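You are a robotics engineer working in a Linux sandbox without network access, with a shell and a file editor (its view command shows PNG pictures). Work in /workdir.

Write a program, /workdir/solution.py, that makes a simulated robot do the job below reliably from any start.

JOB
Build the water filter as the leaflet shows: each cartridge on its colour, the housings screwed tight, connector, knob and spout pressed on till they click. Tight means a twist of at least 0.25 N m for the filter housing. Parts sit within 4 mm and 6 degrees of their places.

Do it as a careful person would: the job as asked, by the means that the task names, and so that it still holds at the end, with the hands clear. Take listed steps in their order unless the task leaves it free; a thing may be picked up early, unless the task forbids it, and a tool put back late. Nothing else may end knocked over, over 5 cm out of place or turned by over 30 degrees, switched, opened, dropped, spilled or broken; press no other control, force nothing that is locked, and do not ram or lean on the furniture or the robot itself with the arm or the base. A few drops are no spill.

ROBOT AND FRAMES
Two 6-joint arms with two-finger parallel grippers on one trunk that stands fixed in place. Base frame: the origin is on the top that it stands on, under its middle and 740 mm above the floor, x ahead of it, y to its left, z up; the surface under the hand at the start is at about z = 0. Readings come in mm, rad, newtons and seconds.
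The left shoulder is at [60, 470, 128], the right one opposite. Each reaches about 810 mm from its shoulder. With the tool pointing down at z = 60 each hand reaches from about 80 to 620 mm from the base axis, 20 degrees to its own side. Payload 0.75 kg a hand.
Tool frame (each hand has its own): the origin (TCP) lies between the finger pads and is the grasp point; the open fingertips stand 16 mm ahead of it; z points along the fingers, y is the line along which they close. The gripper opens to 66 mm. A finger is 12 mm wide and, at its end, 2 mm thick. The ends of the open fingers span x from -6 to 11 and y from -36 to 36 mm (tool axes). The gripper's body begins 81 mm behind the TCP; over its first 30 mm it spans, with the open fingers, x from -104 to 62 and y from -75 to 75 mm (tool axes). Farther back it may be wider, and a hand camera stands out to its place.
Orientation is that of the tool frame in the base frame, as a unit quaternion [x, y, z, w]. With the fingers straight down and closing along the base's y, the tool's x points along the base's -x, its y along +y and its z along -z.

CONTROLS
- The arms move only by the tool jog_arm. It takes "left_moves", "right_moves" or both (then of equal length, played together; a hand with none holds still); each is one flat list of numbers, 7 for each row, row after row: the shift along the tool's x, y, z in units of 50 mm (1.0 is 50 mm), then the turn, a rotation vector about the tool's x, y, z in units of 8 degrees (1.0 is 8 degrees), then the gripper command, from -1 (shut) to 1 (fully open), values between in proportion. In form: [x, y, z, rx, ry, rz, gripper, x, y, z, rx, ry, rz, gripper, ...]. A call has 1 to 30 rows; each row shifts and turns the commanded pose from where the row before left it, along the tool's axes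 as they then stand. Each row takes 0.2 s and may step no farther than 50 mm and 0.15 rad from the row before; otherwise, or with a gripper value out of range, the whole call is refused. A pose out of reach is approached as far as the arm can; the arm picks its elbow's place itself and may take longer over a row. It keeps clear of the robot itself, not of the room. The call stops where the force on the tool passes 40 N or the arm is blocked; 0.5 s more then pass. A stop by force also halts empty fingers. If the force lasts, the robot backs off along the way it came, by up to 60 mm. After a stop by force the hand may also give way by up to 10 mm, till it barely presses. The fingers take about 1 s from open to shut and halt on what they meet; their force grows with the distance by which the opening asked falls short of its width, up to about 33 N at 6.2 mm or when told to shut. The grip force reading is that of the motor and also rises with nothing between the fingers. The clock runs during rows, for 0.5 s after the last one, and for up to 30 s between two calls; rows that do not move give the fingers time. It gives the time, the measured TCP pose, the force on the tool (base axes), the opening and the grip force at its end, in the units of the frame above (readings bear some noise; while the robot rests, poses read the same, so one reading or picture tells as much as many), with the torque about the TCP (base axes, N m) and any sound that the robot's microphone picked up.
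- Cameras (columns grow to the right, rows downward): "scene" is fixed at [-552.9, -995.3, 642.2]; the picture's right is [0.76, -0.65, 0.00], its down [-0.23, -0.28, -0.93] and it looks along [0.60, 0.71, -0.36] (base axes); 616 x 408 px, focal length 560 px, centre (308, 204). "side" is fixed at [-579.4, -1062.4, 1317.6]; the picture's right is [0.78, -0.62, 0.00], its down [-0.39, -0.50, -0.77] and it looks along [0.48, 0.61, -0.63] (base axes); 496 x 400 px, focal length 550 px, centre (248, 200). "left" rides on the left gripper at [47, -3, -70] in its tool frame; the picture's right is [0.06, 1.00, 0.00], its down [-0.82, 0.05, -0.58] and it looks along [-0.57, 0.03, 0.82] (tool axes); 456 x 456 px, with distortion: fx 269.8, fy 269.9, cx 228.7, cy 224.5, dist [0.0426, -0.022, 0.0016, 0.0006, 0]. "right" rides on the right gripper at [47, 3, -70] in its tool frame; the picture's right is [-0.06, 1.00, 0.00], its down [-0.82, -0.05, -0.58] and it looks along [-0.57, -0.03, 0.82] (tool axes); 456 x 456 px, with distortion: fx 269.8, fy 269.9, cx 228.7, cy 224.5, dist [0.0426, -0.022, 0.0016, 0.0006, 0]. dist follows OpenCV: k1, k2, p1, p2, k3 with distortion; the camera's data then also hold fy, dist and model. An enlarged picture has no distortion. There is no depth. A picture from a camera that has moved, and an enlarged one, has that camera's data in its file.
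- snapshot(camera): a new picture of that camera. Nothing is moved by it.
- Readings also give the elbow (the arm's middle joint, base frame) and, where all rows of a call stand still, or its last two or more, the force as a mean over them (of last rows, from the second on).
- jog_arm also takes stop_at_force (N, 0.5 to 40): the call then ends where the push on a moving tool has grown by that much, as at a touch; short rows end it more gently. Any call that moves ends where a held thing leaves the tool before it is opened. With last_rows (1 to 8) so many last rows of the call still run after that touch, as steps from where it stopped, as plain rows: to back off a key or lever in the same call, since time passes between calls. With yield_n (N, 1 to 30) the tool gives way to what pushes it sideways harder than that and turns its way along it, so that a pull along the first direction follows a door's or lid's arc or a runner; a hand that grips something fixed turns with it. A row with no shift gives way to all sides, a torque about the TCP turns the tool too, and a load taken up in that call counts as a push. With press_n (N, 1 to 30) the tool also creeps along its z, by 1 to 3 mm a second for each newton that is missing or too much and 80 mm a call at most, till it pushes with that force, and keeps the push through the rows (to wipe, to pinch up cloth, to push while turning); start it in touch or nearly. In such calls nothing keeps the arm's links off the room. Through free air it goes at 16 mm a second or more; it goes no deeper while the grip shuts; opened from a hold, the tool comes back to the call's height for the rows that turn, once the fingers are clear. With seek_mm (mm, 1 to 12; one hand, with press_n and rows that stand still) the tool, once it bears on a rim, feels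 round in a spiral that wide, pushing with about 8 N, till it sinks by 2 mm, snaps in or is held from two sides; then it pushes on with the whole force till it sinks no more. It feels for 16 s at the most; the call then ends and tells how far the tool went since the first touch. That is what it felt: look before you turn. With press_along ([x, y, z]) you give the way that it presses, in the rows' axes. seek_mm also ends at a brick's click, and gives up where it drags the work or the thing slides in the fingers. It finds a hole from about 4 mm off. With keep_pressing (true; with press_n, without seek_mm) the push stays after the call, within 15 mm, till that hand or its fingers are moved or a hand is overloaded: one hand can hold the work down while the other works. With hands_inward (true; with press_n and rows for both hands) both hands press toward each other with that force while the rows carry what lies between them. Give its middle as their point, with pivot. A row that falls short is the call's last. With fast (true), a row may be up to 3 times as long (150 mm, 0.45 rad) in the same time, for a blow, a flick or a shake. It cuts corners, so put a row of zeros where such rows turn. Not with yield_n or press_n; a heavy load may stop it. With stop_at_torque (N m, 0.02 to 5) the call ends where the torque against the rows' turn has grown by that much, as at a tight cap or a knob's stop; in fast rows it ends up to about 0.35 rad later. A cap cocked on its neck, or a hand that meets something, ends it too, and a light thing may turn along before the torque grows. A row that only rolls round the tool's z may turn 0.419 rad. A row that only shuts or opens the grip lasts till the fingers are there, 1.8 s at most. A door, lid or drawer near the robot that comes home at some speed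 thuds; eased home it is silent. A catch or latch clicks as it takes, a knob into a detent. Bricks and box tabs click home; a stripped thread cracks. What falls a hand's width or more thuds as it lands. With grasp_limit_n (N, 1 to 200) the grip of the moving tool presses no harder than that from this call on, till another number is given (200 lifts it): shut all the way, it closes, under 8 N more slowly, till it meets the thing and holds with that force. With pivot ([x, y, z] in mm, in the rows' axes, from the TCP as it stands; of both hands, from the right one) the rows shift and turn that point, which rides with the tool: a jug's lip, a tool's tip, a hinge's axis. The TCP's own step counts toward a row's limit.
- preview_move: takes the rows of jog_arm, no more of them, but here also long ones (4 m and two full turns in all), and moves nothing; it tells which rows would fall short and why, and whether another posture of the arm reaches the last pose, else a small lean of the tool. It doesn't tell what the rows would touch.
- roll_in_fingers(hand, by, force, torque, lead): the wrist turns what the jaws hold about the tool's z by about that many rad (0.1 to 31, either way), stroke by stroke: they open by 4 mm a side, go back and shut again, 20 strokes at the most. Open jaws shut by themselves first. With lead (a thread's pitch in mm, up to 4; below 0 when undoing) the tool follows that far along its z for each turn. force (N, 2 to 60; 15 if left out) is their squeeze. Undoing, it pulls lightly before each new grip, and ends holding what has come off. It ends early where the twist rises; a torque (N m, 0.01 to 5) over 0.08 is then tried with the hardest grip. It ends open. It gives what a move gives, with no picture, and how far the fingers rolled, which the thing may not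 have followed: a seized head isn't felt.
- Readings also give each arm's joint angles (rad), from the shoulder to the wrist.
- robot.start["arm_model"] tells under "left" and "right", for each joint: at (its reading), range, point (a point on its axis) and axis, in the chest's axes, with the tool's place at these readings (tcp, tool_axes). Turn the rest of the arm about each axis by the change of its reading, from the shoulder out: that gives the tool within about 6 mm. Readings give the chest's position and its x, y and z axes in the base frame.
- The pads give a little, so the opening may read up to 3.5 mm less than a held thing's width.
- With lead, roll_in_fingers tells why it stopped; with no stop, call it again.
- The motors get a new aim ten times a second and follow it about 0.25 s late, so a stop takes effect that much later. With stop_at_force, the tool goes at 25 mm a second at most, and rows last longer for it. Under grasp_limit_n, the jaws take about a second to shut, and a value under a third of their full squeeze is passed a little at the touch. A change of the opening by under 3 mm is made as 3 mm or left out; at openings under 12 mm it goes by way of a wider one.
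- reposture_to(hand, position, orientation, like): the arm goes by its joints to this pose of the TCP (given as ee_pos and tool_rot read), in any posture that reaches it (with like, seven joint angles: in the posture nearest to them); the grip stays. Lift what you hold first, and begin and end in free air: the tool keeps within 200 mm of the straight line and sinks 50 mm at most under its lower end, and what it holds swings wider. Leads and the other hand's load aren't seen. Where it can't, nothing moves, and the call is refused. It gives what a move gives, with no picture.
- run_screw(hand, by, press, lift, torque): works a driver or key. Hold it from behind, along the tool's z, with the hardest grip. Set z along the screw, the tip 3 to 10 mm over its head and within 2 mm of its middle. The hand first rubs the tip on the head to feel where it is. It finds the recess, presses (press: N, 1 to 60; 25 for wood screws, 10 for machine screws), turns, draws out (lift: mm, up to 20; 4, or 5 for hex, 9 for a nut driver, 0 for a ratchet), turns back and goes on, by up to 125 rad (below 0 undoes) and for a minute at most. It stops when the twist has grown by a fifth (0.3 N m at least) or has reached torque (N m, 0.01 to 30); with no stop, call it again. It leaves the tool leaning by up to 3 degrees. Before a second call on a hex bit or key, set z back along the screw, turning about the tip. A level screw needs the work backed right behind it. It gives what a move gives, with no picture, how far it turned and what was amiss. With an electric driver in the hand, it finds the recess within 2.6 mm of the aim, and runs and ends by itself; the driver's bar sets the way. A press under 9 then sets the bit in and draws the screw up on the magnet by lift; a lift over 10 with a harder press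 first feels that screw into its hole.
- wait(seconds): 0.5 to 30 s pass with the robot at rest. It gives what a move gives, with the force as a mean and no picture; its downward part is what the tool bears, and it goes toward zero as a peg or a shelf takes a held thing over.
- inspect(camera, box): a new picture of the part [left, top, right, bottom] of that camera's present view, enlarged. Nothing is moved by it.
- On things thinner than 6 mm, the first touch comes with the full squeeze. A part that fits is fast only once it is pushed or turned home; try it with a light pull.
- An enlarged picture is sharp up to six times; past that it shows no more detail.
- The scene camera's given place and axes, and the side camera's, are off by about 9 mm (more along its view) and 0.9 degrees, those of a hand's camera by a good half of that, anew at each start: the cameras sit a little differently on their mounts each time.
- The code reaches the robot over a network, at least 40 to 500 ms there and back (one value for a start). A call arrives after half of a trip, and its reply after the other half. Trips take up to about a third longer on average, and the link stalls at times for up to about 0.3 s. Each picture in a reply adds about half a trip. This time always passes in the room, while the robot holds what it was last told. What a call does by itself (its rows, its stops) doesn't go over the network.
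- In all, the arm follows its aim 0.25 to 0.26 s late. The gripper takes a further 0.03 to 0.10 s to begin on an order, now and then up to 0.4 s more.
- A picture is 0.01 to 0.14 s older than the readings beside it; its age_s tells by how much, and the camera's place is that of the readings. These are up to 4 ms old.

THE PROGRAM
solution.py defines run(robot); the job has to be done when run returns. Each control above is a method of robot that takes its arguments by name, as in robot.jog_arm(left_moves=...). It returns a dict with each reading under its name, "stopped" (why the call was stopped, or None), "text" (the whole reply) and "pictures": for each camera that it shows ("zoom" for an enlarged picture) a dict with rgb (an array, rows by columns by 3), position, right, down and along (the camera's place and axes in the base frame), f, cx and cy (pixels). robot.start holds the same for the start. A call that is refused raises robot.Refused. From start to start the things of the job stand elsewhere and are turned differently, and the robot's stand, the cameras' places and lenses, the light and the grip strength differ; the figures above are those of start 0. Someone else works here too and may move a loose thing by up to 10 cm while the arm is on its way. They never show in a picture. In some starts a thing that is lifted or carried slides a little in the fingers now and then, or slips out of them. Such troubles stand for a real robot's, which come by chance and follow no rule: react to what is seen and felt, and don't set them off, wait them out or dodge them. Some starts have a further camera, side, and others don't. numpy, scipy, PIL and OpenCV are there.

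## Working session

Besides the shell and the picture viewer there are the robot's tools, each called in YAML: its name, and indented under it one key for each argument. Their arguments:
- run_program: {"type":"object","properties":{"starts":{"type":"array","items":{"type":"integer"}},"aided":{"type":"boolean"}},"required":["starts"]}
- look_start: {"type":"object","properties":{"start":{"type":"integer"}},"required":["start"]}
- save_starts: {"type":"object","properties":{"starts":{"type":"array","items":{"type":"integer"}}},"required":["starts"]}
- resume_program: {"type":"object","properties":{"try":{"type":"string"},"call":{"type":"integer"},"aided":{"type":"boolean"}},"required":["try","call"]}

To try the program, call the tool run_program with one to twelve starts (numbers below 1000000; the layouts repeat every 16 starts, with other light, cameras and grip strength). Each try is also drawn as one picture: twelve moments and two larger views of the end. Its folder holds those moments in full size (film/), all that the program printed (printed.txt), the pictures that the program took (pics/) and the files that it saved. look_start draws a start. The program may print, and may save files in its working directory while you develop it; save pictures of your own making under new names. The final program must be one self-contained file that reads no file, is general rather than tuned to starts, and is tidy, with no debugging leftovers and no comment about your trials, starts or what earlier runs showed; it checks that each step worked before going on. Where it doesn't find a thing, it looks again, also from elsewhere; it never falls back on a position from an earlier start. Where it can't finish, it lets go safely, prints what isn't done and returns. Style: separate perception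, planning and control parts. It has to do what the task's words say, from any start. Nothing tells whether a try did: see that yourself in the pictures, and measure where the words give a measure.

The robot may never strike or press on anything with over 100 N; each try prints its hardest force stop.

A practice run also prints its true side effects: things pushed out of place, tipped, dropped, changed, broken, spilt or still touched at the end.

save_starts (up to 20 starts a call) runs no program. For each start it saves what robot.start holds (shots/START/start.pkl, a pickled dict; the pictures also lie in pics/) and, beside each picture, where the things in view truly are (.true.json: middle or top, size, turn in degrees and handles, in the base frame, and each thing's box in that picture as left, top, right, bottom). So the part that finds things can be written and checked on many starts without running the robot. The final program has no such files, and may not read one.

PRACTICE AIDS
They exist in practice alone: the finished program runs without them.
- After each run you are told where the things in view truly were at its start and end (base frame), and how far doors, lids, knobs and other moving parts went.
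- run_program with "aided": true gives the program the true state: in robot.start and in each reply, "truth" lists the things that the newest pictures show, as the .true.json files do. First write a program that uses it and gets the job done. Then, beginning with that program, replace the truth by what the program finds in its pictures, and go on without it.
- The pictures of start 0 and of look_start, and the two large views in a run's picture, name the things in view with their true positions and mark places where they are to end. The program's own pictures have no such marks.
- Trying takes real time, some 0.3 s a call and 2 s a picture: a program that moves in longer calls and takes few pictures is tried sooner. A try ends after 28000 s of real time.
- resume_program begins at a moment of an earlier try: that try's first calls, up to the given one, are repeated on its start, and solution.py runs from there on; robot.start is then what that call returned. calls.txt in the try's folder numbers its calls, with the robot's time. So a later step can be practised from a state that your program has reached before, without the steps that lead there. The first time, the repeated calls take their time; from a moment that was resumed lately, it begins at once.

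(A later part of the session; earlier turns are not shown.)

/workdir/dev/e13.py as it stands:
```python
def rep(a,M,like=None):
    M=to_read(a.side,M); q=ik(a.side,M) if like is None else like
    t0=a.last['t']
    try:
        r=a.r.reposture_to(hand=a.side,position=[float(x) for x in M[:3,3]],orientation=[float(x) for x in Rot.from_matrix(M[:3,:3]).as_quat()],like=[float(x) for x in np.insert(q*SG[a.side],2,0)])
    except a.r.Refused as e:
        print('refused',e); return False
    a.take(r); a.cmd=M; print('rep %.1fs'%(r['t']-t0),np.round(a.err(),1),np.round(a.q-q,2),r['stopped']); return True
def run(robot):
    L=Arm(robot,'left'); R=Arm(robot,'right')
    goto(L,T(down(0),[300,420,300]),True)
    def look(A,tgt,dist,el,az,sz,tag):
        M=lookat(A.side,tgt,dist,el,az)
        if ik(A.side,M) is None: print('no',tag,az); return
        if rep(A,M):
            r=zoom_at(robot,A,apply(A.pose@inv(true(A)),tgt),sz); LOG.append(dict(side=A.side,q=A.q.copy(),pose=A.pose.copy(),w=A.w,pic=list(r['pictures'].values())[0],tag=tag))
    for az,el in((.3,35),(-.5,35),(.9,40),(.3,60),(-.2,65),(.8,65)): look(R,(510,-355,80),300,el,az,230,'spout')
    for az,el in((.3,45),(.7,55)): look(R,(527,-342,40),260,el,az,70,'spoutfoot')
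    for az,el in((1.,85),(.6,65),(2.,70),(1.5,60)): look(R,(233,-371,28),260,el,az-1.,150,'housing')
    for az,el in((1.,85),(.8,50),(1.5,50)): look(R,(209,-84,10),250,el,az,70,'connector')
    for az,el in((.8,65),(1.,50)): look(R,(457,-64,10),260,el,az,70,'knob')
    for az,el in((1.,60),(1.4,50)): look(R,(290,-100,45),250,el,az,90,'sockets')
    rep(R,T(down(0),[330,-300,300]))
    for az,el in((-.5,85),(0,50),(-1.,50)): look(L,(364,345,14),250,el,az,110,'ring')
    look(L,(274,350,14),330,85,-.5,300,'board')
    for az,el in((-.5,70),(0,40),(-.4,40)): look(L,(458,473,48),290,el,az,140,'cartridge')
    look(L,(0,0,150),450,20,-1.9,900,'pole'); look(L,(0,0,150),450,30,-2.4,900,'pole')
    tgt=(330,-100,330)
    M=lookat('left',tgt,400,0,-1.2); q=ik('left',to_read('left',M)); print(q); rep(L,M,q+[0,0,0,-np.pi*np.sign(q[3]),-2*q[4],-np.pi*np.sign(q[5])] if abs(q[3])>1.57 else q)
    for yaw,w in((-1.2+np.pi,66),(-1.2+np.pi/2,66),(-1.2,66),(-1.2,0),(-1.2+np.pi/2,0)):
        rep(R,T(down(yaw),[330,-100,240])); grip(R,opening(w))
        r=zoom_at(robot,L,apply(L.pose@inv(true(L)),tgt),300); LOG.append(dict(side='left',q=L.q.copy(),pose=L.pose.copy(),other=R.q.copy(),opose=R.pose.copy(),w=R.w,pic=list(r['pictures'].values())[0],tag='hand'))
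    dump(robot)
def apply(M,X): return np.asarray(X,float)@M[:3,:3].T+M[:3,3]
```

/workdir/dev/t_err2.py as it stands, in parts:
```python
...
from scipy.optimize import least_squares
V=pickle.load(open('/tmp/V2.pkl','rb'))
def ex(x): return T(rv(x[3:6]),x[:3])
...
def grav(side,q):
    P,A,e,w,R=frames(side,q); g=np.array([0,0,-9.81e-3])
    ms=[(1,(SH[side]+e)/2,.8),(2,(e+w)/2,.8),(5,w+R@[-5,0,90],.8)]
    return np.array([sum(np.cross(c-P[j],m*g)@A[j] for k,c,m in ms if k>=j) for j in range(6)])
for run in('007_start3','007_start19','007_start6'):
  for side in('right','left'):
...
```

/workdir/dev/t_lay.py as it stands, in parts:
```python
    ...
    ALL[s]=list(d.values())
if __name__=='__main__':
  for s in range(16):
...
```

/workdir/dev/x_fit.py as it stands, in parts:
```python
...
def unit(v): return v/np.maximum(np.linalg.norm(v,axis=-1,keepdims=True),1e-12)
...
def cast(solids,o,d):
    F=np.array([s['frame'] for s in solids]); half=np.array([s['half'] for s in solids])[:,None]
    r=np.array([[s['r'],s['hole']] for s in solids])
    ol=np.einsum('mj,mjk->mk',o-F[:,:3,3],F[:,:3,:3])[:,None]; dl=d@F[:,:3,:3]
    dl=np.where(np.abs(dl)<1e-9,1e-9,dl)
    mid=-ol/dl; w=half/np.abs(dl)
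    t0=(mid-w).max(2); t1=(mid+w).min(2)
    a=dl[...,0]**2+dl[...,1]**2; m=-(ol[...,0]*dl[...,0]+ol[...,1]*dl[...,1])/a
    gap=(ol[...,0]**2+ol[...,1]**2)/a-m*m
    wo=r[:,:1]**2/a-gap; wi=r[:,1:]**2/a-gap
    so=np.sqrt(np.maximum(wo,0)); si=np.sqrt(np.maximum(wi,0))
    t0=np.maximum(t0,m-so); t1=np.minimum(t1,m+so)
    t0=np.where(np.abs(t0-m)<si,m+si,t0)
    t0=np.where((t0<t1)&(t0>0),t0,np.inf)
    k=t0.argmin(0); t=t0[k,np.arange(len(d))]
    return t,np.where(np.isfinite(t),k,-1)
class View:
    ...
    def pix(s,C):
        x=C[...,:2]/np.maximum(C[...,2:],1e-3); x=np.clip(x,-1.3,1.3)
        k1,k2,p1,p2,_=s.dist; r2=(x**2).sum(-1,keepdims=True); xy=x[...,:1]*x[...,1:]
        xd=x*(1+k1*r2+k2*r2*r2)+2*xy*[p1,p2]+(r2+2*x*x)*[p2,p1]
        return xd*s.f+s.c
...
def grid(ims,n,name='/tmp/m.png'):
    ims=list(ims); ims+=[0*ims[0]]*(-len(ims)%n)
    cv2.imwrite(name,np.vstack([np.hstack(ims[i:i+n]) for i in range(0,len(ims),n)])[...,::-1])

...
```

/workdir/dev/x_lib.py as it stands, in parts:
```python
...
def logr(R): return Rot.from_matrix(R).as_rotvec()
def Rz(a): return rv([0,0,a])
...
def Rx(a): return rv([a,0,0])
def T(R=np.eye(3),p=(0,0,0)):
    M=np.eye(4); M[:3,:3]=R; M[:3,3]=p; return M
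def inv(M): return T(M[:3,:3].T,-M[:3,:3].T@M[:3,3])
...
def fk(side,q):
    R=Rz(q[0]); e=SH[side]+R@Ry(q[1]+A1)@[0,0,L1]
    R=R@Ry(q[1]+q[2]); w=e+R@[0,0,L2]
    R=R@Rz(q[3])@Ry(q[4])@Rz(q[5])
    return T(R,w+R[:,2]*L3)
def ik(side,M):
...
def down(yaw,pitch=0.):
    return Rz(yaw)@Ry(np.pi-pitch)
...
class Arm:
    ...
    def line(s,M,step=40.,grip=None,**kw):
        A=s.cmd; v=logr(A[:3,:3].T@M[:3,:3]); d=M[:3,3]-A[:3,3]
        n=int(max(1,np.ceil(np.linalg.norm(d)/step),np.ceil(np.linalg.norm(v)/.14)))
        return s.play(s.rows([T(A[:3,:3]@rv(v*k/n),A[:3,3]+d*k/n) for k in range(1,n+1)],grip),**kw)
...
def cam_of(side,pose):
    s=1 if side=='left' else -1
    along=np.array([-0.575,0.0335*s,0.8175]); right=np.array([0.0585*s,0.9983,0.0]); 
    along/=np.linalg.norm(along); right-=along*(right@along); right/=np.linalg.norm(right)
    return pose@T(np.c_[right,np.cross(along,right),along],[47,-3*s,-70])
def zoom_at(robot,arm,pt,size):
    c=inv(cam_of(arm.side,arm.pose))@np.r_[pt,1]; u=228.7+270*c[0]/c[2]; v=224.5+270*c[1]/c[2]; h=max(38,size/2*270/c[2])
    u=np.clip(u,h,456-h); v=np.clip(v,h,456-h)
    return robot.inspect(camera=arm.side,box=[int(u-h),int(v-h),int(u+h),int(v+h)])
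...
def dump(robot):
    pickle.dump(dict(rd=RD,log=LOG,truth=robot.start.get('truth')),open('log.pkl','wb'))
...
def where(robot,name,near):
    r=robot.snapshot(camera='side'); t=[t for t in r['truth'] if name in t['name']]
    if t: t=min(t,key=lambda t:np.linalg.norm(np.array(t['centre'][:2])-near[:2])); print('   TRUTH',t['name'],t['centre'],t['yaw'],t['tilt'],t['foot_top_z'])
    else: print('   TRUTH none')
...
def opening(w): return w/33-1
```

View /tmp/m.png

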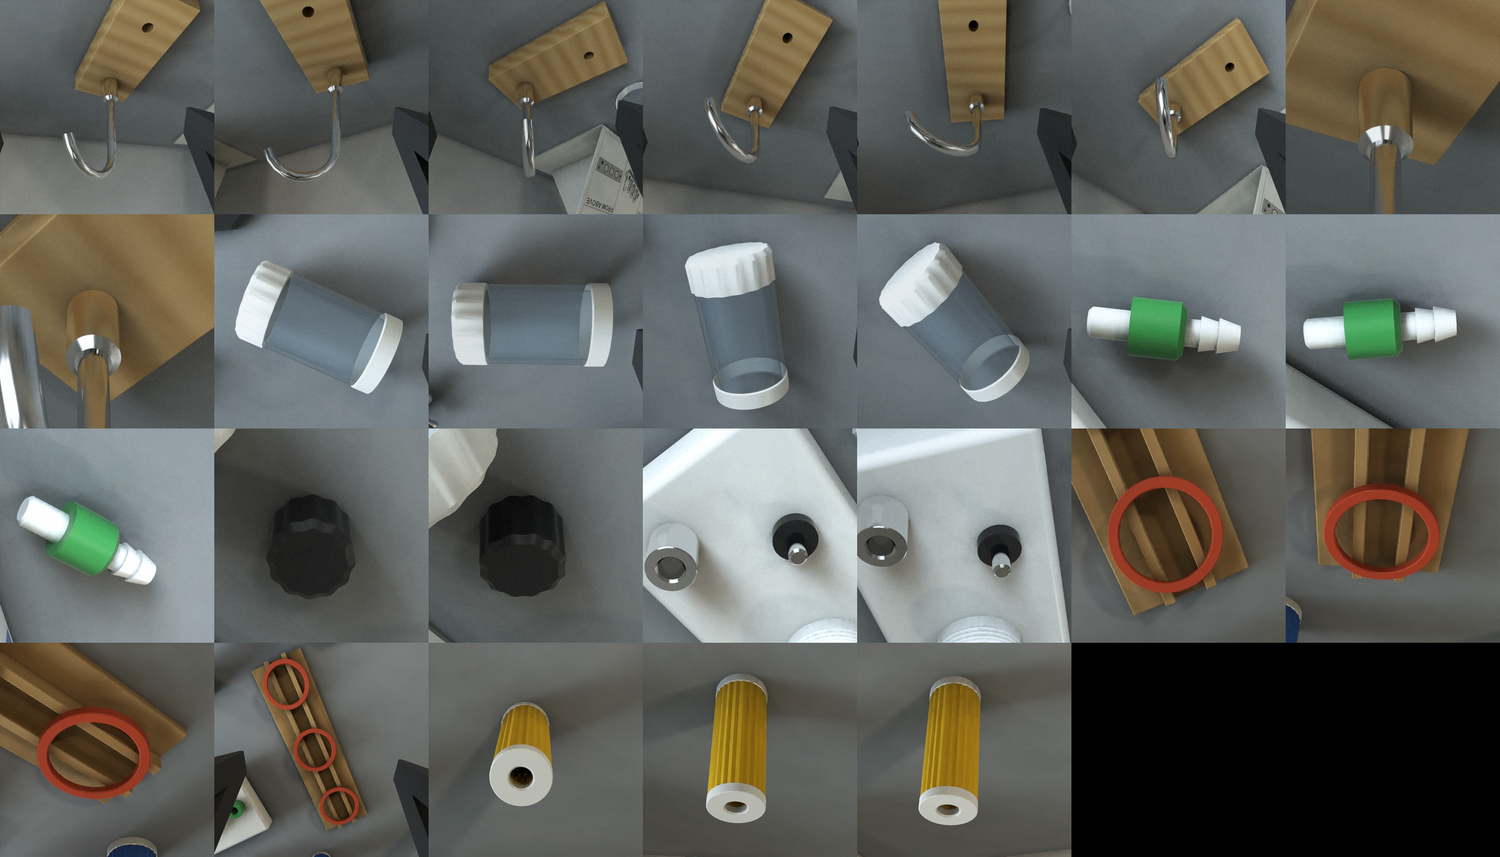

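```bash
cd /workdir; python3 - <<'E'
s=open('dev/e13.py').read().split('\n')
a=[i for i,l in enumerate(s) if "for az,el in((.3,35)" in l][0]; b=[i for i,l in enumerate(s) if "'pole'" in l][0]
s=s[:a]+["    rep(R,T(down(0),[330,-300,300]))"]+s[b:]
open('dev/e13b.py','w').write('\n'.join(s).replace("print('rep %.1fs'","0 and print('rep %.1fs'"))
s=open('dev/x_lib.py').read().replace("h=max(38,size/2*270/c[2])","h=min(227,max(38,size/2*270/c[2]))")
open('dev/x_lib.py','w').write(s)
E
cat dev/x_lib.py dev/e13b.py > solution.py
```

```text
(no output)
```

run_program:
  starts: [3]
  aided: true

```text
start 3: the program ran to its end; ended at 27 s after 22 calls; force stops 0; side effects: none; picture: runs/022_start3/film.png
truly, at the start (base frame, mm): filter base middle [295.0, 50.0, 29.0], turned -90.0 degrees; sealing ring middle [184.0, 354.0, 17.0], turned -93.0 degrees; sediment cartridge middle [458.0, 473.0, 48.0], turned 139.0 degrees; sealing ring middle [274.0, 350.0, 17.0], turned -93.0 degrees; carbon cartridge middle [131.0, 250.0, 48.0], turned 101.0 degrees; sealing ring middle [364.0, 345.0, 17.0], turned -93.0 degrees; mineral cartridge middle [446.0, 275.0, 48.0], turned 49.0 degrees; filter housing middle [233.0, -371.0, 28.0], turned -117.0 degrees; filter housing middle [446.0, -166.0, 28.0], turned 78.0 degrees; filter housing middle [430.0, 106.0, 28.0], turned 121.0 degrees; hose connector middle [209.0, -84.0, 10.0], turned 137.0 degrees; flow knob middle [457.0, -64.0, 11.0], turned -126.0 degrees; filter spout middle [504.0, -369.0, 85.0], turned -41.0 degrees; ribbed board middle [274.0, 350.0, 7.0], turned -93.0 degrees; filter leaflet middle [609.0, 50.0, 133.0], turned -90.0 degrees; spout holder middle [483.0, -333.0,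 13.0], turned -101.0 degrees
truly, at the end (base frame, mm): filter base middle [295.0, 50.0, 29.0], turned -90.0 degrees; sealing ring middle [184.0, 354.0, 17.0], turned -93.0 degrees; sediment cartridge middle [458.0, 473.0, 48.0], turned 139.0 degrees; sealing ring middle [274.0, 350.0, 17.0], turned -93.0 degrees; carbon cartridge middle [131.0, 250.0, 48.0], turned 101.0 degrees; sealing ring middle [364.0, 345.0, 17.0], turned -93.0 degrees; mineral cartridge middle [446.0, 275.0, 48.0], turned 49.0 degrees; filter housing middle [233.0, -371.0, 28.0], turned -117.0 degrees; filter housing middle [446.0, -166.0, 28.0], turned 78.0 degrees; filter housing middle [430.0, 106.0, 28.0], turned 121.0 degrees; hose connector middle [209.0, -84.0, 10.0], turned 137.0 degrees; flow knob middle [457.0, -64.0, 11.0], turned -126.0 degrees; filter spout middle [504.0, -369.0, 85.0], turned -41.0 degrees; filter leaflet middle [609.0, 50.0, 133.0], turned -90.0 degrees; spout holder middle [483.0, -333.0, 13.0], turned -101.0 degrees; ribbed board middle [274.0, 350.0, 7.0], turned -93.0 degrees
[-0.899 -0.757  2.21  -0.463  0.595  0.627]
```

```bash
/tmp/show 4 40
```

```text
(no output)
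```

View /tmp/m.png

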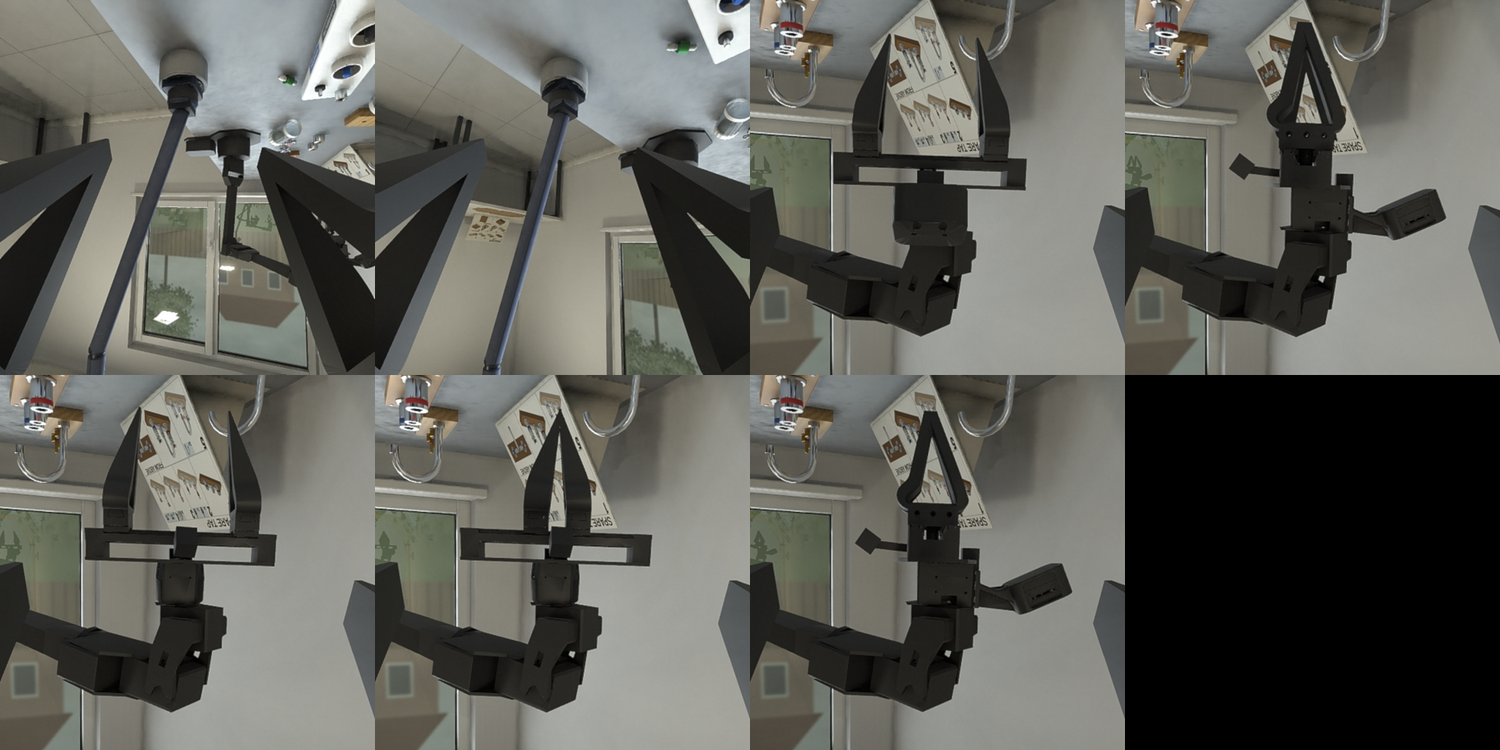

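```bash
cd /workdir/dev; cat > t_cal3.py <<'E'
src=open('t_err2.py').read()
exec(src[:src.index("for run in(")])
CAL={}
for run in('007_start3','007_start19','007_start6'):
  for side in('right','left'):
    Dt=[(l,B,M,H) for r,l,B,M,H in V if r==run and l['side']==side]
    X=cam_of(side,np.eye(4)); qs=[ik(side,View(l['pic']).pose@inv(X)) for l,*_ in Dt]; gs=[grav(side,q) for q in qs]
    def res(x):
        out=[]
        for (l,B,M,H),q,g in zip(Dt,qs,gs):
            C=fk(side,q+x[:6]+x[15:21]*g)@ex(x[6:12])@X; Mp=inv(C)@B@T(Rz(x[14]),[x[12],x[13],0])
            d=np.r_[Mp[:3,3]-M[:3,3],logr(Mp[:3,:3]@M[:3,:3].T)]
            Cv=np.linalg.inv(H)*4+np.diag([.2**2]*3+[.001**2]*3); out.append(np.linalg.solve(np.linalg.cholesky(Cv),d))
        return np.r_[np.concatenate(out),x/np.r_[[.1]*6,[5]*3,[.01]*3,.4,.4,.005,[.02]*6]]
    x=least_squares(res,np.zeros(21),loss='soft_l1').x; CAL[run,side]=x
    print(run,side,np.round(np.degrees(x[:6]),1),np.round(x[6:9],1),np.round(np.degrees(x[9:12]),1),np.round(np.degrees(x[15:21]),2))
pickle.dump(CAL,open('/workdir/dev/cal.pkl','wb'))
E
python3 t_cal3.py; cat > x_cal.py <<'E'
src=open('t_err2.py').read()
exec(src[:src.index("for run in(")].replace("V=pickle.load(open('/tmp/V2.pkl','rb'))",""))
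CAL=pickle.load(open('/workdir/dev/cal.pkl','rb'))
import json,glob
def tool3(side,pose,run='007_start3'):
    x=CAL[run,side]; q=ik(side,pose); return fk(side,q+x[:6]+x[15:21]*grav(side,q))
def view3(side,p,run='007_start3',pose=None):
    X=cam_of(side,np.eye(4)); v=View(p); x=CAL[run,side]
    if 'dist' in p: pose=v.pose@inv(X) if pose is None else pose
    pose=v.pose@inv(X) if pose is None else pose
    v.pose=tool3(side,pose,run)@ex(x[6:12])@inv(pose)@v.pose; return v
def loadpic(f):
    p=json.load(open(f[:-4]+'.json')); p['rgb']=cv2.imread(f)[...,::-1].copy(); return p
E
cat > t_hand.py <<'E'
exec(open('x_cal.py').read())
L=[l for l in pickle.load(open('../runs/022_start3/log.pkl','rb'))['log'] if l['tag']=='hand']
print(L[0]['pic'].keys(), inv(L[0]['pose'])@View(L[0]['pic']).pose)
ims=[]
for i,ax,off in((2,1,0),(3,1,0),(4,0,0)):
    l=L[i]; v=view3('left',l['pic'],pose=l['pose']); W=tool3('right',l['opose']); s=2.4
    u,w=np.meshgrid(np.arange(-130,110,1/s),np.arange(30,-260,-1/s)); P=np.zeros(u.shape+(3,)); P[...,ax]=u; P[...,2]=w; P[...,1-ax]=off
    uv=v.pix(apply(inv(v.pose)@W,P)).astype(np.float32); im=cv2.remap(v.rgb,uv[...,0],uv[...,1],cv2.INTER_CUBIC); im=(255*(im/255)**.6).astype(np.uint8)
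    for a in range(-120,110,20):
        x=int((a+130)*s); cv2.line(im,(x,0),(x,999),(255,0,0) if a==0 else (0,160,255),1); cv2.putText(im,str(a),(x+2,12),0,.4,(255,255,0))
    for a in range(20,-260,-20):
        y=int((30-a)*s); cv2.line(im,(0,y),(999,y),(255,0,0) if a==0 else (0,160,255),1); cv2.putText(im,str(a),(2,y-2),0,.4,(255,255,0))
    ims.append(im); print(apply(inv(W),v.pose[:3,3]))
grid(ims,3)
E
python3 t_hand.py
```

```text
007_start3 right [ 0.1 -0.5  1.1  0.3 -1.  -3. ] [0.9 4.5 0.4] [-0.5  0.2 -0. ] [ 0.    0.03 -0.18  0.46  0.36  0.  ]
007_start3 left [ 2.5 -0.5  1.  -6.6  0.6 -0. ] [ 1.9  1.2 -1.5] [-0.7  0.2 -0. ] [-0.    0.01 -0.25  0.64  0.57  0.  ]
007_start19 right [ 0.1 -0.5  1.   0.2 -1.  -3. ] [ 3.4  4.4 -9.3] [-0.2 -0.4 -0. ] [ 0.    0.02 -0.16  0.46  0.28  0.  ]
007_start19 left [ 2.6 -0.6  0.9 -6.7  0.6  0.1] [-9.3  0.8  6.8] [-0.6 -0.7  0. ] [ 0.    0.03 -0.19  0.63  0.67 -0.  ]
007_start6 right [-0.2  0.3 -0.   0.1  0.2 -3.7] [-4.4  0.8  6.9] [-0.1 -0.  -0. ] [-0.   -0.    0.07  0.11  0.07  0.  ]
007_start6 left [-1.2  0.2  0.2  2.5 -0.8  1.6] [ 6.1 -2.2 -3.1] [ 0.1 -0.8  0. ] [ 0.    0.01 -0.08  0.77  0.53  0.  ]
dict_keys(['position', 'right', 'down', 'along', 'f', 'cx', 'cy', 'age_s', 'rgb']) [[  0.063  -0.817  -0.574  47.478]
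 [  0.998   0.051   0.037  -2.336]
 [ -0.001  -0.575   0.818 -69.976]
 [  0.      0.      0.      1.   ]]
[403.923  -1.259 -95.256]
[403.653  -1.673 -95.462]
[  5.593 403.881 -97.56 ]
```

View /tmp/m.png

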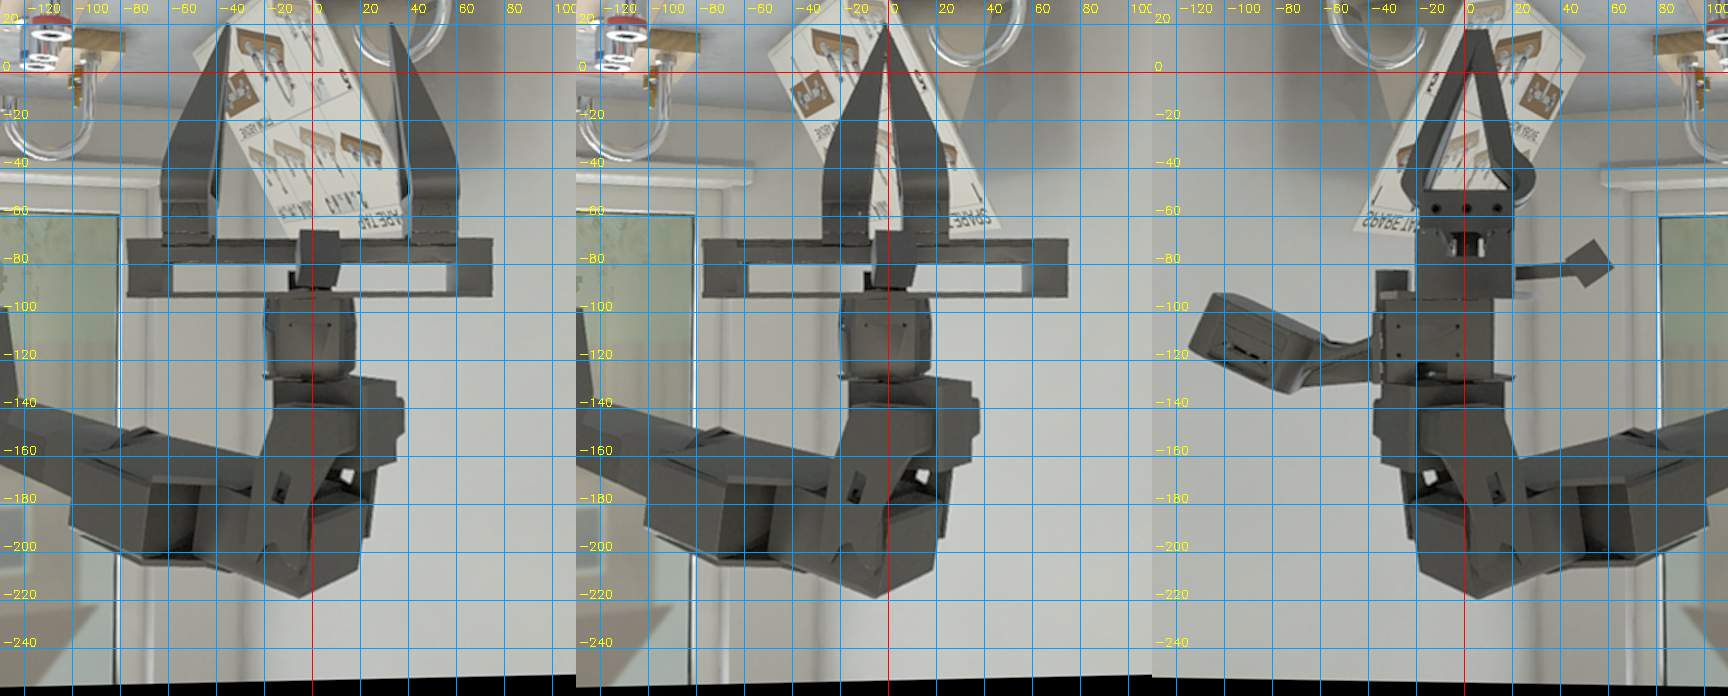

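```bash
cd /workdir/dev; cat > t_parts.py <<'E'
exec(open('x_cal.py').read())
fs=sorted(glob.glob('../runs/021_start3/pics/*zoom.png'))
tags=['spout']*6+['foot']*2+['housing']*4+['connector']*3+['knob']*2+['sockets']*2+['ring']*3+['board']+['cartridge']*3
VS={}
for i,(f,t) in enumerate(zip(fs,tags)): VS.setdefault(t,[]).append(view3('right' if i<19 else 'left',loadpic(f)))
def rect(v,W,xr,yr,s,step=10,gamma=1):
    u,w=np.meshgrid(np.arange(*xr,1/s),np.arange(yr[1],yr[0],-1/s)); P=np.dstack([u,w,0*u])
    uv=v.pix(apply(inv(v.pose)@W,P)).astype(np.float32); im=cv2.remap(v.rgb,uv[...,0],uv[...,1],cv2.INTER_CUBIC); im=(255*(im/255)**gamma).astype(np.uint8)
    o=im.copy()
    for a in range(-500,500,step):
        x=int((a-xr[0])*s); cv2.line(o,(x,0),(x,1999),(255,0,0) if a==0 else (0,160,255),1); cv2.putText(im,str(a),(x+2,12),0,.35,(255,255,0))
        y=int((yr[1]-a)*s); cv2.line(o,(0,y),(1999,y),(255,0,0) if a==0 else (0,160,255),1); cv2.putText(im,str(a),(2,y-2),0,.35,(255,255,0))
    return cv2.addWeighted(im,.7,o,.3,0)
def tri(vs,uvs):
    A=np.zeros((3,3));b=np.zeros(3)
    for v,uv in zip(vs,uvs):
        d=unit(v.pose[:3,:3]@np.r_[(np.array(uv)-v.c)/v.f,1]); Q=np.eye(3)-np.outer(d,d); A+=Q; b+=Q@v.pose[:3,3]
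    return np.linalg.solve(A,b)
if __name__=='__main__':
    a=np.radians(-131); W=T(Rz(a)@Rx(np.pi/2),[527,-342,0])
    ims=[rect(VS['spout'][i],W,(-30,100),(-10,180),4) for i in(0,1)]+[rect(VS['foot'][0],T(Rz(.3-np.pi/2)@Rx(np.pi/2),[527,-342,0]),(-30,35),(-10,85),8,5)]
    grid(ims,3)
E
python3 t_parts.py; python3 - <<'E'
import json
print(json.load(open('/workdir/runs/021_start3/pics/000_left.json')))
E
```

```text
{'position': [252.2, 185.9, 320.9], 'right': [-0.0566, 0.9983, 0.0117], 'down': [0.8229, 0.04, 0.5669], 'along': [0.5654, 0.0417, -0.8238], 'f': 269.8, 'cx': 228.7, 'cy': 224.5, 'fy': 269.9, 'dist': [0.0426, -0.022, 0.0016, 0.0006, 0], 'model': 'radial', 'age_s': 0.032}
```

View /tmp/m.png

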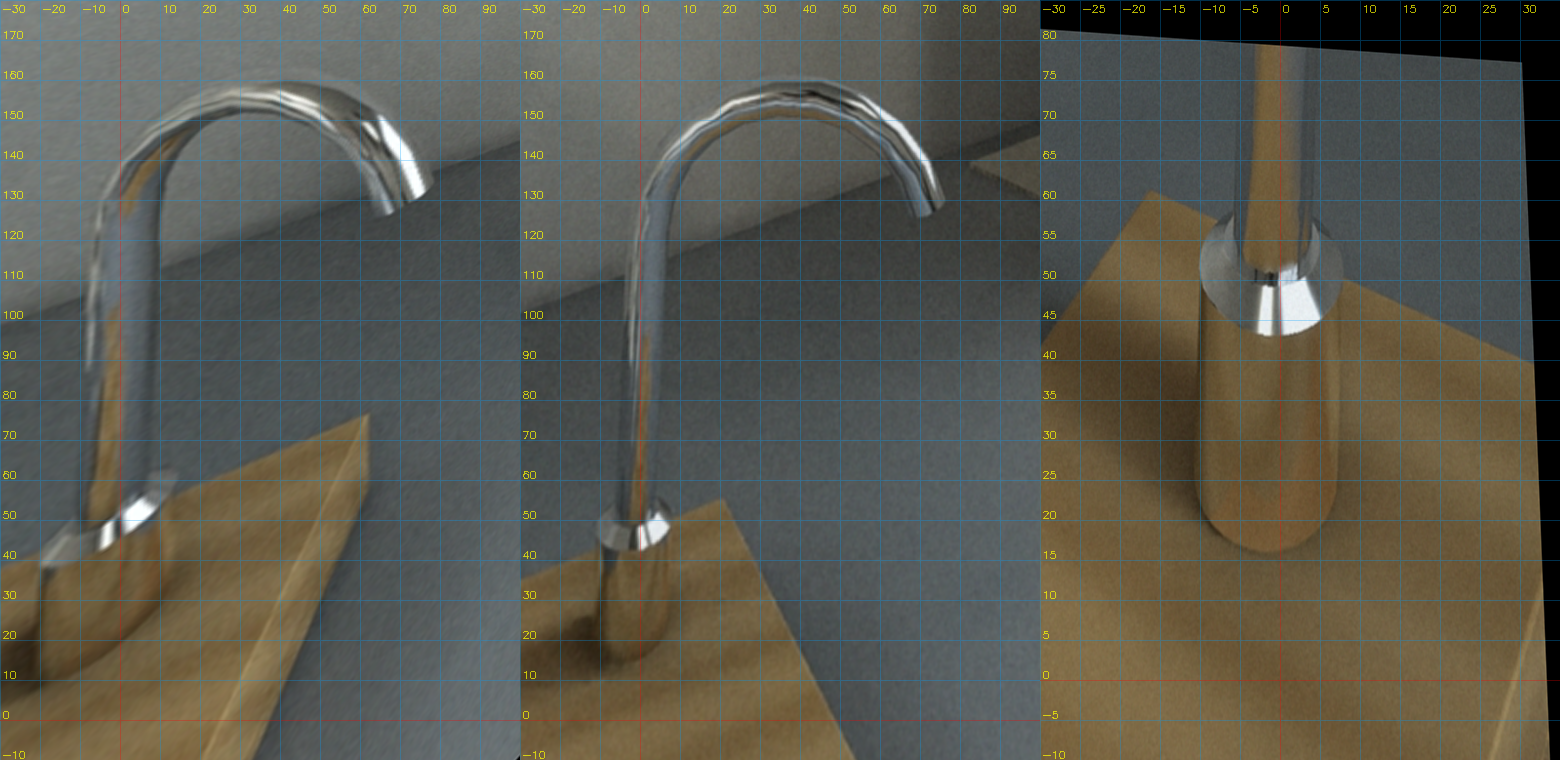

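```bash
mkdir -p /workdir/src; cd /workdir/src; cat > a_geometry.py <<'E'
"""Builds the water filter: rings, cartridges, housings, knob, connector and spout.

Lengths are in mm, angles in rad, poses are 4 x 4 matrices in the base frame.
The file has five parts: geometry, models, perception, planning and control.
"""
import itertools
from dataclasses import dataclass, field, replace

import cv2
import numpy as np
from scipy.optimize import least_squares
from scipy.spatial.transform import Rotation

# ======================================================================
# Geometry
# ======================================================================

UP = np.array([0.0, 0.0, 1.0])
DEG = np.pi / 180


class Trouble(Exception):
    """A step did not work out; it may be tried anew."""


def unit(v):
    return v / np.maximum(np.linalg.norm(v, axis=-1, keepdims=True), 1e-12)


def turn(vector):
    return Rotation.from_rotvec(vector).as_matrix()


def turn_vector(matrix):
    return Rotation.from_matrix(matrix).as_rotvec()


def about(axis, angle):
    """Poses that turn by the angles about the x (0), y (1) or z (2) axis."""
    angle = np.asarray(angle, float)
    out = np.broadcast_to(np.eye(4), angle.shape + (4, 4)).copy()
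    i, j = (axis + 1) % 3, (axis + 2) % 3
    out[..., i, i] = out[..., j, j] = np.cos(angle)
    out[..., j, i] = np.sin(angle)
    out[..., i, j] = -np.sin(angle)
    return out


def pose(rotation, position):
    out = np.eye(4)
    out[:3, :3], out[:3, 3] = rotation, position
    return out


def shift(x=0.0, y=0.0, z=0.0):
    return pose(np.eye(3), (x, y, z))


def flat(x, y, yaw, z=0.0):
    return shift(x, y, z) @ about(2, yaw)


def inverse(poses):
    return np.linalg.inv(poses)


def carry(poses, points):
    """The points, given in the frames of the poses, in the outer frame."""
    moved = np.asarray(points, float) @ np.swapaxes(poses[..., :3, :3], -1, -2)
    return moved + (poses[..., None, :3, 3] if np.ndim(points) > 1 else poses[..., :3, 3])


def heading(frame):
    return np.arctan2(frame[1, 0], frame[0, 0])


def wrap(angle):
    return (angle + np.pi) % (2 * np.pi) - np.pi


def angle_between(a, b):
    return np.arccos(np.clip(np.sum(a * b, axis=-1), -1, 1))


def swing(a, b):
    """The smallest rotation that takes the direction a to the direction b."""
    return turn(unit(np.cross(a, b)) * angle_between(a, b))


def difference(a, b):
    """Shift and turn, in outer axes, that lead from pose b to pose a."""
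    return np.r_[a[:3, 3] - b[:3, 3], turn_vector(a[:3, :3] @ b[:3, :3].T)]


def nudged(frame, step):
    return pose(turn(step[3:]) @ frame[:3, :3], frame[:3, 3] + step[:3])


def circle(radius, z, count=12, start=0.0, end=2 * np.pi):
    a = start + (end - start) * (np.arange(count) + 0.5) / count
    return np.c_[radius * np.cos(a), radius * np.sin(a), np.full(count, z)]


def lattice(xs, ys, zs):
    return np.array(list(itertools.product(*map(np.atleast_1d, (xs, ys, zs)))), float)


@dataclass(frozen=True, eq=False)
class Solid:
    """A box, or a cylinder along z with an optional bore."""
    frame: np.ndarray
    half: np.ndarray
    colour: tuple
    radius: float = 1e4
    bore: float = 0.0
    rims: bool = True

    @property
    def is_round(self):
        return self.radius < 1e3


def tube(radius, low, high, colour, bore=0.0, at=(0, 0), rims=True):
    half = np.array([radius, radius, (high - low) / 2])
    return Solid(shift(*at, (low + high) / 2), half, colour, radius, bore, rims)


def block(low, high, colour):
    low, high = np.array(low, float), np.array(high, float)
    return Solid(shift(*(low + high) / 2), (high - low) / 2, colour)


def rod(radius, a, b, colour):
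    a, b = np.array(a, float), np.array(b, float)
    half = np.array([radius, radius, np.linalg.norm(b - a) / 2])
    return Solid(pose(swing(UP, unit(b - a)), (a + b) / 2), half, colour, radius, rims=False)


def placed(solids, frame):
    return [replace(s, frame=frame @ s.frame) for s in solids]


def cast(solids, rays):
    """Distance to, and number of, the first solid along rays from the origin (-1: none)."""
    frames = np.array([s.frame for s in solids])
    half = np.array([s.half for s in solids])[:, None]
    radii = np.array([[s.radius, s.bore] for s in solids])
    o = -np.einsum("mj,mjk->mk", frames[:, :3, 3], frames[:, :3, :3])[:, None]
    d = rays @ frames[:, :3, :3]
    d = np.where(np.abs(d) < 1e-9, 1e-9, d)
    middle, width = -o / d, half / np.abs(d)
    enter, leave = (middle - width).max(2), (middle + width).min(2)
    slope = d[..., 0] ** 2 + d[..., 1] ** 2
    nearest = -(o[..., 0] * d[..., 0] + o[..., 1] * d[..., 1]) / slope
    miss = (o[..., 0] ** 2 + o[..., 1] ** 2) / slope - nearest ** 2
    outer = np.sqrt(np.maximum(radii[:, :1] ** 2 / slope - miss, 0))
    inner = np.sqrt(np.maximum(radii[:, 1:] ** 2 / slope - miss, 0))
    enter, leave = np.maximum(enter, nearest - outer), np.minimum(leave, nearest + outer)
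    enter = np.where((np.abs(enter - nearest) < inner) & (radii[:, 1:] > 0), nearest + inner, enter)
    enter = np.where((enter < leave) & (enter > 0), enter, np.inf)
    first = enter.argmin(0)
    distance = enter[first, np.arange(len(rays))]
    return distance, np.where(np.isfinite(distance), first, -1)


def distance_to(solids, points, limit=60.0):
    """Signed distance from the points to the nearest solid, cut off at the limit."""
    flat_points = points.reshape(-1, 3)
    best = np.full(len(flat_points), limit)
    if not len(flat_points):
        return best.reshape(points.shape[:-1])
    low, high = flat_points.min(0), flat_points.max(0)
    for s in solids:
        centre = s.frame[:3, 3]
        reach = np.abs(s.frame[:3, :3]) @ s.half + limit
        if np.any(centre + reach < low) or np.any(centre - reach > high):
            continue
        local = (flat_points - centre) @ s.frame[:3, :3]
        over = np.abs(local) - s.half
        if s.is_round:
            radial = np.hypot(local[:, 0], local[:, 1])
            over[:, 0] = np.maximum(radial - s.radius, s.bore - radial if s.bore else -1e3)
            over[:, 1] = -1e3
        outside = np.maximum(over, 0)
        deepest = np.maximum(np.maximum(over[:, 0], over[:, 1]), over[:, 2])
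        best = np.minimum(best, np.sqrt(np.einsum("ij,ij->i", outside, outside)) + np.minimum(deepest, 0))
    return best.reshape(points.shape[:-1])

E
cat > b_robot_model.py <<'E'

# ======================================================================
# Models: the arms
# ======================================================================

UPPER_ARM, ELBOW_BEND = np.hypot(300, 59.55), np.arctan2(59.55, 300)
FOREARM, HAND_LENGTH = 300.0, 199.7
JOINT_LOW = np.array([-3.05, -1.815, 0.035, -3.05, -1.833, -3.05])
JOINT_HIGH = np.array([3.05, 1.222, 3.107, 3.05, 2.199, 3.05])
SHOULDERS = {"left": np.array([60.0, 470.0, 128.0]), "right": np.array([60.0, -470.0, 128.0])}
JOINT_SIGNS = {"left": np.array([-1, 1, 1, -1, 1, -1.0]), "right": np.ones(6)}
FULL_OPENING = 66.0
FINGERTIP = 17.0


class Linkage:
    """Kinematics of one arm, and how its true pose departs from the one that the motors read.

    `errors` holds six joint offsets, six joint compliances under the arm's own weight,
    and the shift and turn of the hand camera on its mount.
    """
    EXPECTED = np.r_[np.zeros(6), np.array([0, 0, -0.1, 0.5, 0.4, 0]) * DEG, np.zeros(6)]
    SPREAD = np.r_[np.array([3, 1, 1, 4, 2, 3, 0.01, 0.05, 0.15, 0.3, 0.3, 0.01]) * DEG, [5.0] * 3, [0.5 * DEG] * 3]

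    def __init__(self, side, mount):
        self.shoulder = SHOULDERS[side]
        self.mount = mount
        self.errors = self.EXPECTED.copy()
        self.calibrated = False

    def links(self, q):
        """Frames at the shoulder, elbow, wrist (before and after its pitch) and tool."""
        base = shift(*self.shoulder) @ about(2, q[..., 0])
        elbow = base @ about(1, q[..., 1] + ELBOW_BEND) @ shift(z=UPPER_ARM) @ about(1, q[..., 2] - ELBOW_BEND)
        forearm = elbow @ shift(z=FOREARM) @ about(2, q[..., 3])
        wrist = forearm @ about(1, q[..., 4])
        return base, elbow, forearm, wrist, wrist @ about(2, q[..., 5]) @ shift(z=HAND_LENGTH)

    def forward(self, q):
        return self.links(q)[-1]

    def solve(self, tools):
        """Joint angles (..., 2, 6) for both wrist postures; NaN where the pose is out of reach."""
        w = tools[..., :3, 3] - tools[..., :3, 2] * HAND_LENGTH - self.shoulder
        waist = np.arctan2(w[..., 1], w[..., 0])
        c = ((w ** 2).sum(-1) - UPPER_ARM ** 2 - FOREARM ** 2) / (2 * UPPER_ARM * FOREARM)
        bend = np.arccos(np.clip(c, -1, 1))
        lean = np.arctan2(np.hypot(w[..., 0], w[..., 1]), w[..., 2])
        lean = lean - np.arctan2(FOREARM * np.sin(bend), UPPER_ARM + FOREARM * np.cos(bend))
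        r = about(1, -lean - bend) @ about(2, -waist) @ tools
        q = np.stack([waist, lean - ELBOW_BEND, bend + ELBOW_BEND, np.arctan2(r[..., 1, 2], r[..., 0, 2]),
                      np.arccos(np.clip(r[..., 2, 2], -1, 1)), np.arctan2(r[..., 2, 1], -r[..., 2, 0])], -1)
        q[np.abs(c) > 1] = np.nan
        other = q * [1, 1, 1, 1, -1, 1]
        other[..., [3, 5]] = wrap(q[..., [3, 5]] + np.pi)
        return np.stack([q, other], -2)

    def solve_near(self, tools, like):
        both = self.solve(tools)
        like = np.asarray(like)[..., None, :]
        both = like + wrap(both - like)
        nearer = np.nan_to_num(np.abs(both - like)).sum(-1).argmin(-1)
        return np.take_along_axis(both, nearer[..., None, None], -2)[..., 0, :]

    def weight_torques(self, q):
        base, elbow, forearm, wrist, tool = self.links(q)
        s, e, w = base[..., :3, 3], elbow[..., :3, 3], wrist[..., :3, 3]
        masses = [(1, (s + e) / 2), (2, (e + w) / 2), (5, carry(tool, [-5, 0, -110]))]
        joints = [(s, base[..., :3, 2]), (s, base[..., :3, 1]), (e, elbow[..., :3, 1]),
                  (w, forearm[..., :3, 2]), (w, wrist[..., :3, 1]), (w, wrist[..., :3, 2])]
        weight = -0.00785 * UP
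        return np.stack([sum((np.cross(c - point, weight) * axis).sum(-1) for last, c in masses if last >= j)
                         for j, (point, axis) in enumerate(joints)], -1)

    def true_joints(self, read):
        return read + self.errors[:6] + self.errors[6:12] * self.weight_torques(read)

    def read_joints(self, true):
        return true - (self.true_joints(true - self.errors[:6]) - (true - self.errors[:6]))

    def camera_mount(self):
        return nudged(self.mount, self.errors[12:])


def joint_margin(q):
    """How far the joints are from their limits (negative: beyond them or out of reach)."""
    return np.nan_to_num(np.minimum(q - JOINT_LOW, JOINT_HIGH - q).min(-1), nan=-1.0)


# Cross-sections of a finger: z, its span in x, and its inner and outer face beyond half the opening.
FINGER_SECTIONS = np.array([[FINGERTIP, -1, 10, 0, 2], [0, -6, 14, 0, 9.5], [-20, -14, 19, 1.5, 18],
                            [-40, -24, 28, 3, 26], [-56, -24, 28, 4, 26]])


def finger_corners(opening, side, sections=FINGER_SECTIONS):
    return np.vstack([lattice([x0, x1], side * (opening / 2 + np.array([y0, y1])), z) for z, x0, x1, y0, y1 in sections])


def finger_points(opening):
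    """Points on the surface of both fingers."""
    sections = np.array([[np.interp(-z, -FINGER_SECTIONS[:, 0], column) for column in FINGER_SECTIONS.T]
                         for z in (FINGERTIP, 9, 0, -12, -26, -40, -56)])
    corners = [finger_corners(opening, side, sections) for side in (1, -1)]
    backs = [lattice((x0 + x1) / 2, np.array([1, -1]) * (opening / 2 + y1), z) for z, x0, x1, _, y1 in sections[3:]]
    return np.vstack(corners + backs)


# The hand behind its fingers, as balls (x, y, z, radius): rail, camera, motor, bracket and wrist.
HAND_BALLS = np.array([[x, y, -81, 14] for x in (-9, 9) for y in np.linspace(-65, 65, 7)]
                      + [[51, 0, -79, 15], [30, 0, -82, 8], [-10, 0, -112, 33], [-52, 0, -120, 20]]
                      + [[x, y, z, 20] for x, z in ((-97, -108), (-76, -118)) for y in (-8, 8)]
                      + [[-5, 6, -150, 42], [0, 0, -195, 38]], float)
E
cat > /workdir/dev/t_kin.py <<'E'
exec(open('../src/a_geometry.py').read()); exec(open('../src/b_robot_model.py').read())
import pickle
np.set_printoptions(precision=2,suppress=True,linewidth=200)
for s in range(16):
    st=pickle.load(open(f'../shots/{s}/start.pkl','rb')); o=[]
    for side in('left','right'):
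        K=Linkage(side,np.eye(4)); q=np.delete(st[side+'_joint angles'],2)*JOINT_SIGNS[side]
        M=pose(Rotation.from_quat(st[side+'_tool_rot']).as_matrix(),st[side+'_ee_pos'])
        p=st['pictures'][side]; X=inverse(M)@pose(np.c_[p['right'],p['down'],p['along']],p['position'])
        o+=[difference(K.forward(q),M)[:3],np.abs(K.solve_near(M,q)-q).max().round(4),X[:3,3]]
    print(s,*o,p['f'],p['dist'],st['right_gripper_width'])
E
cd ../dev; python3 t_kin.py
```

```text
0 [ 0.22 -0.12  0.11] 0.0016 [ 47.55  -2.78 -70.35] [-0.07 -0.03  0.08] 0.0007 [ 47.36   2.94 -69.55] 269.8 [ 0.04 -0.02  0.    0.    0.  ] 65.9
1 [-0.33 -0.25  0.01] 0.0023 [ 47.34  -2.35 -70.27] [ 0.08 -0.26 -0.22] 0.0021 [ 47.19   2.64 -69.55] 269.8 [ 0.04 -0.02  0.    0.    0.  ] 66.0
2 [-0.11 -0.39  0.46] 0.0011 [ 47.45  -3.26 -70.34] [-0.14 -0.2  -0.03] 0.0014 [ 47.24   2.85 -69.53] 269.8 [ 0.04 -0.02  0.    0.    0.  ] 66.0
3 [-0.4   0.16 -0.03] 0.0023 [ 46.89  -2.98 -70.37] [-0.28 -0.01 -0.35] 0.0019 [ 47.04   2.81 -69.47] 269.8 [ 0.04 -0.02  0.    0.    0.  ] 66.0
4 [-0.17 -0.11  0.38] 0.0021 [ 47.15  -3.2  -70.28] [-0.07 -0.07  0.06] 0.0023 [ 47.5    2.89 -69.55] 269.8 [ 0.04 -0.02  0.    0.    0.  ] 66.0
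5 [ 0.   -0.12 -0.5 ] 0.0021 [ 47.74  -3.03 -70.56] [ 0.36 -0.43  0.02] 0.011 [ 47.15   2.71 -69.57] 269.8 [ 0.04 -0.02  0.    0.    0.  ] 66.0
6 [ 0.29 -0.38 -0.01] 0.0027 [ 47.45  -2.99 -70.06] [0.12 0.06 0.45] 0.0013 [ 47.2    2.88 -69.65] 269.8 [ 0.04 -0.02  0.    0.    0.  ] 66.0
7 [0.22 0.1  0.3 ] 0.0014 [ 46.79  -2.74 -70.37] [-0.28  0.43 -0.56] 0.0018 [ 47.14   2.91 -69.57] 269.8 [ 0.04 -0.02  0.    0.    0.  ] 66.0
8 [-0.03 -0.24  0.23] 0.003 [ 46.59  -2.94 -70.38] [-0.25 -0.2  -0.11] 0.0022 [ 47.14   2.69 -69.35] 269.8 [ 0.04 -0.02  0.    0.    0.  ] 66.0
9 [ 0.23 -0.04  0.41] 0.0018 [ 47.05  -2.54 -70.16] [ 0.15  0.02 -0.54] 0.0022 [ 46.98   2.91 -69.38] 269.8 [ 0.04 -0.02  0.    0.    0.  ] 66.0
10 [-0.25 -0.33  0.03] 0.0011 [ 48.04  -2.97 -70.35] [-0.4  -0.09  0.11] 0.0024 [ 46.98   2.71 -69.28] 269.8 [ 0.04 -0.02  0.    0.    0.  ] 66.0
11 [ 0.12  0.43 -0.09] 0.0021 [ 46.69  -3.12 -70.37] [-0.2  -0.02  0.27] 0.0013 [ 47.44   3.07 -69.68] 269.8 [ 0.04 -0.02  0.    0.    0.  ] 65.9
12 [ 0.14 -0.17 -0.18] 0.0017 [ 47.54  -3.35 -70.54] [ 0.13 -0.03 -0.02] 0.0007 [ 47.16   2.85 -69.15] 269.8 [ 0.04 -0.02  0.    0.    0.  ] 66.0
13 [ 0.11 -0.17  0.1 ] 0.0018 [ 49.2   -3.04 -69.54] [-0.25 -0.18  0.19] 0.0016 [ 47.48   2.75 -69.46] 269.8 [ 0.04 -0.02  0.    0.    0.  ] 65.9
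14 [ 0.09 -0.07  0.41] 0.0016 [ 47.75  -2.58 -70.35] [-0.02 -0.56 -0.21] 0.0025 [ 47.24   2.75 -69.56] 269.8 [ 0.04 -0.02  0.    0.    0.  ] 66.0
15 [-0.05 -0.52 -0.08] 0.0036 [ 46.4   -3.07 -70.77] [ 0.1   0.2  -0.33] 0.0009 [ 47.48   3.   -69.68] 269.8 [ 0.04 -0.02  0.    0.    0.  ] 65.9
```

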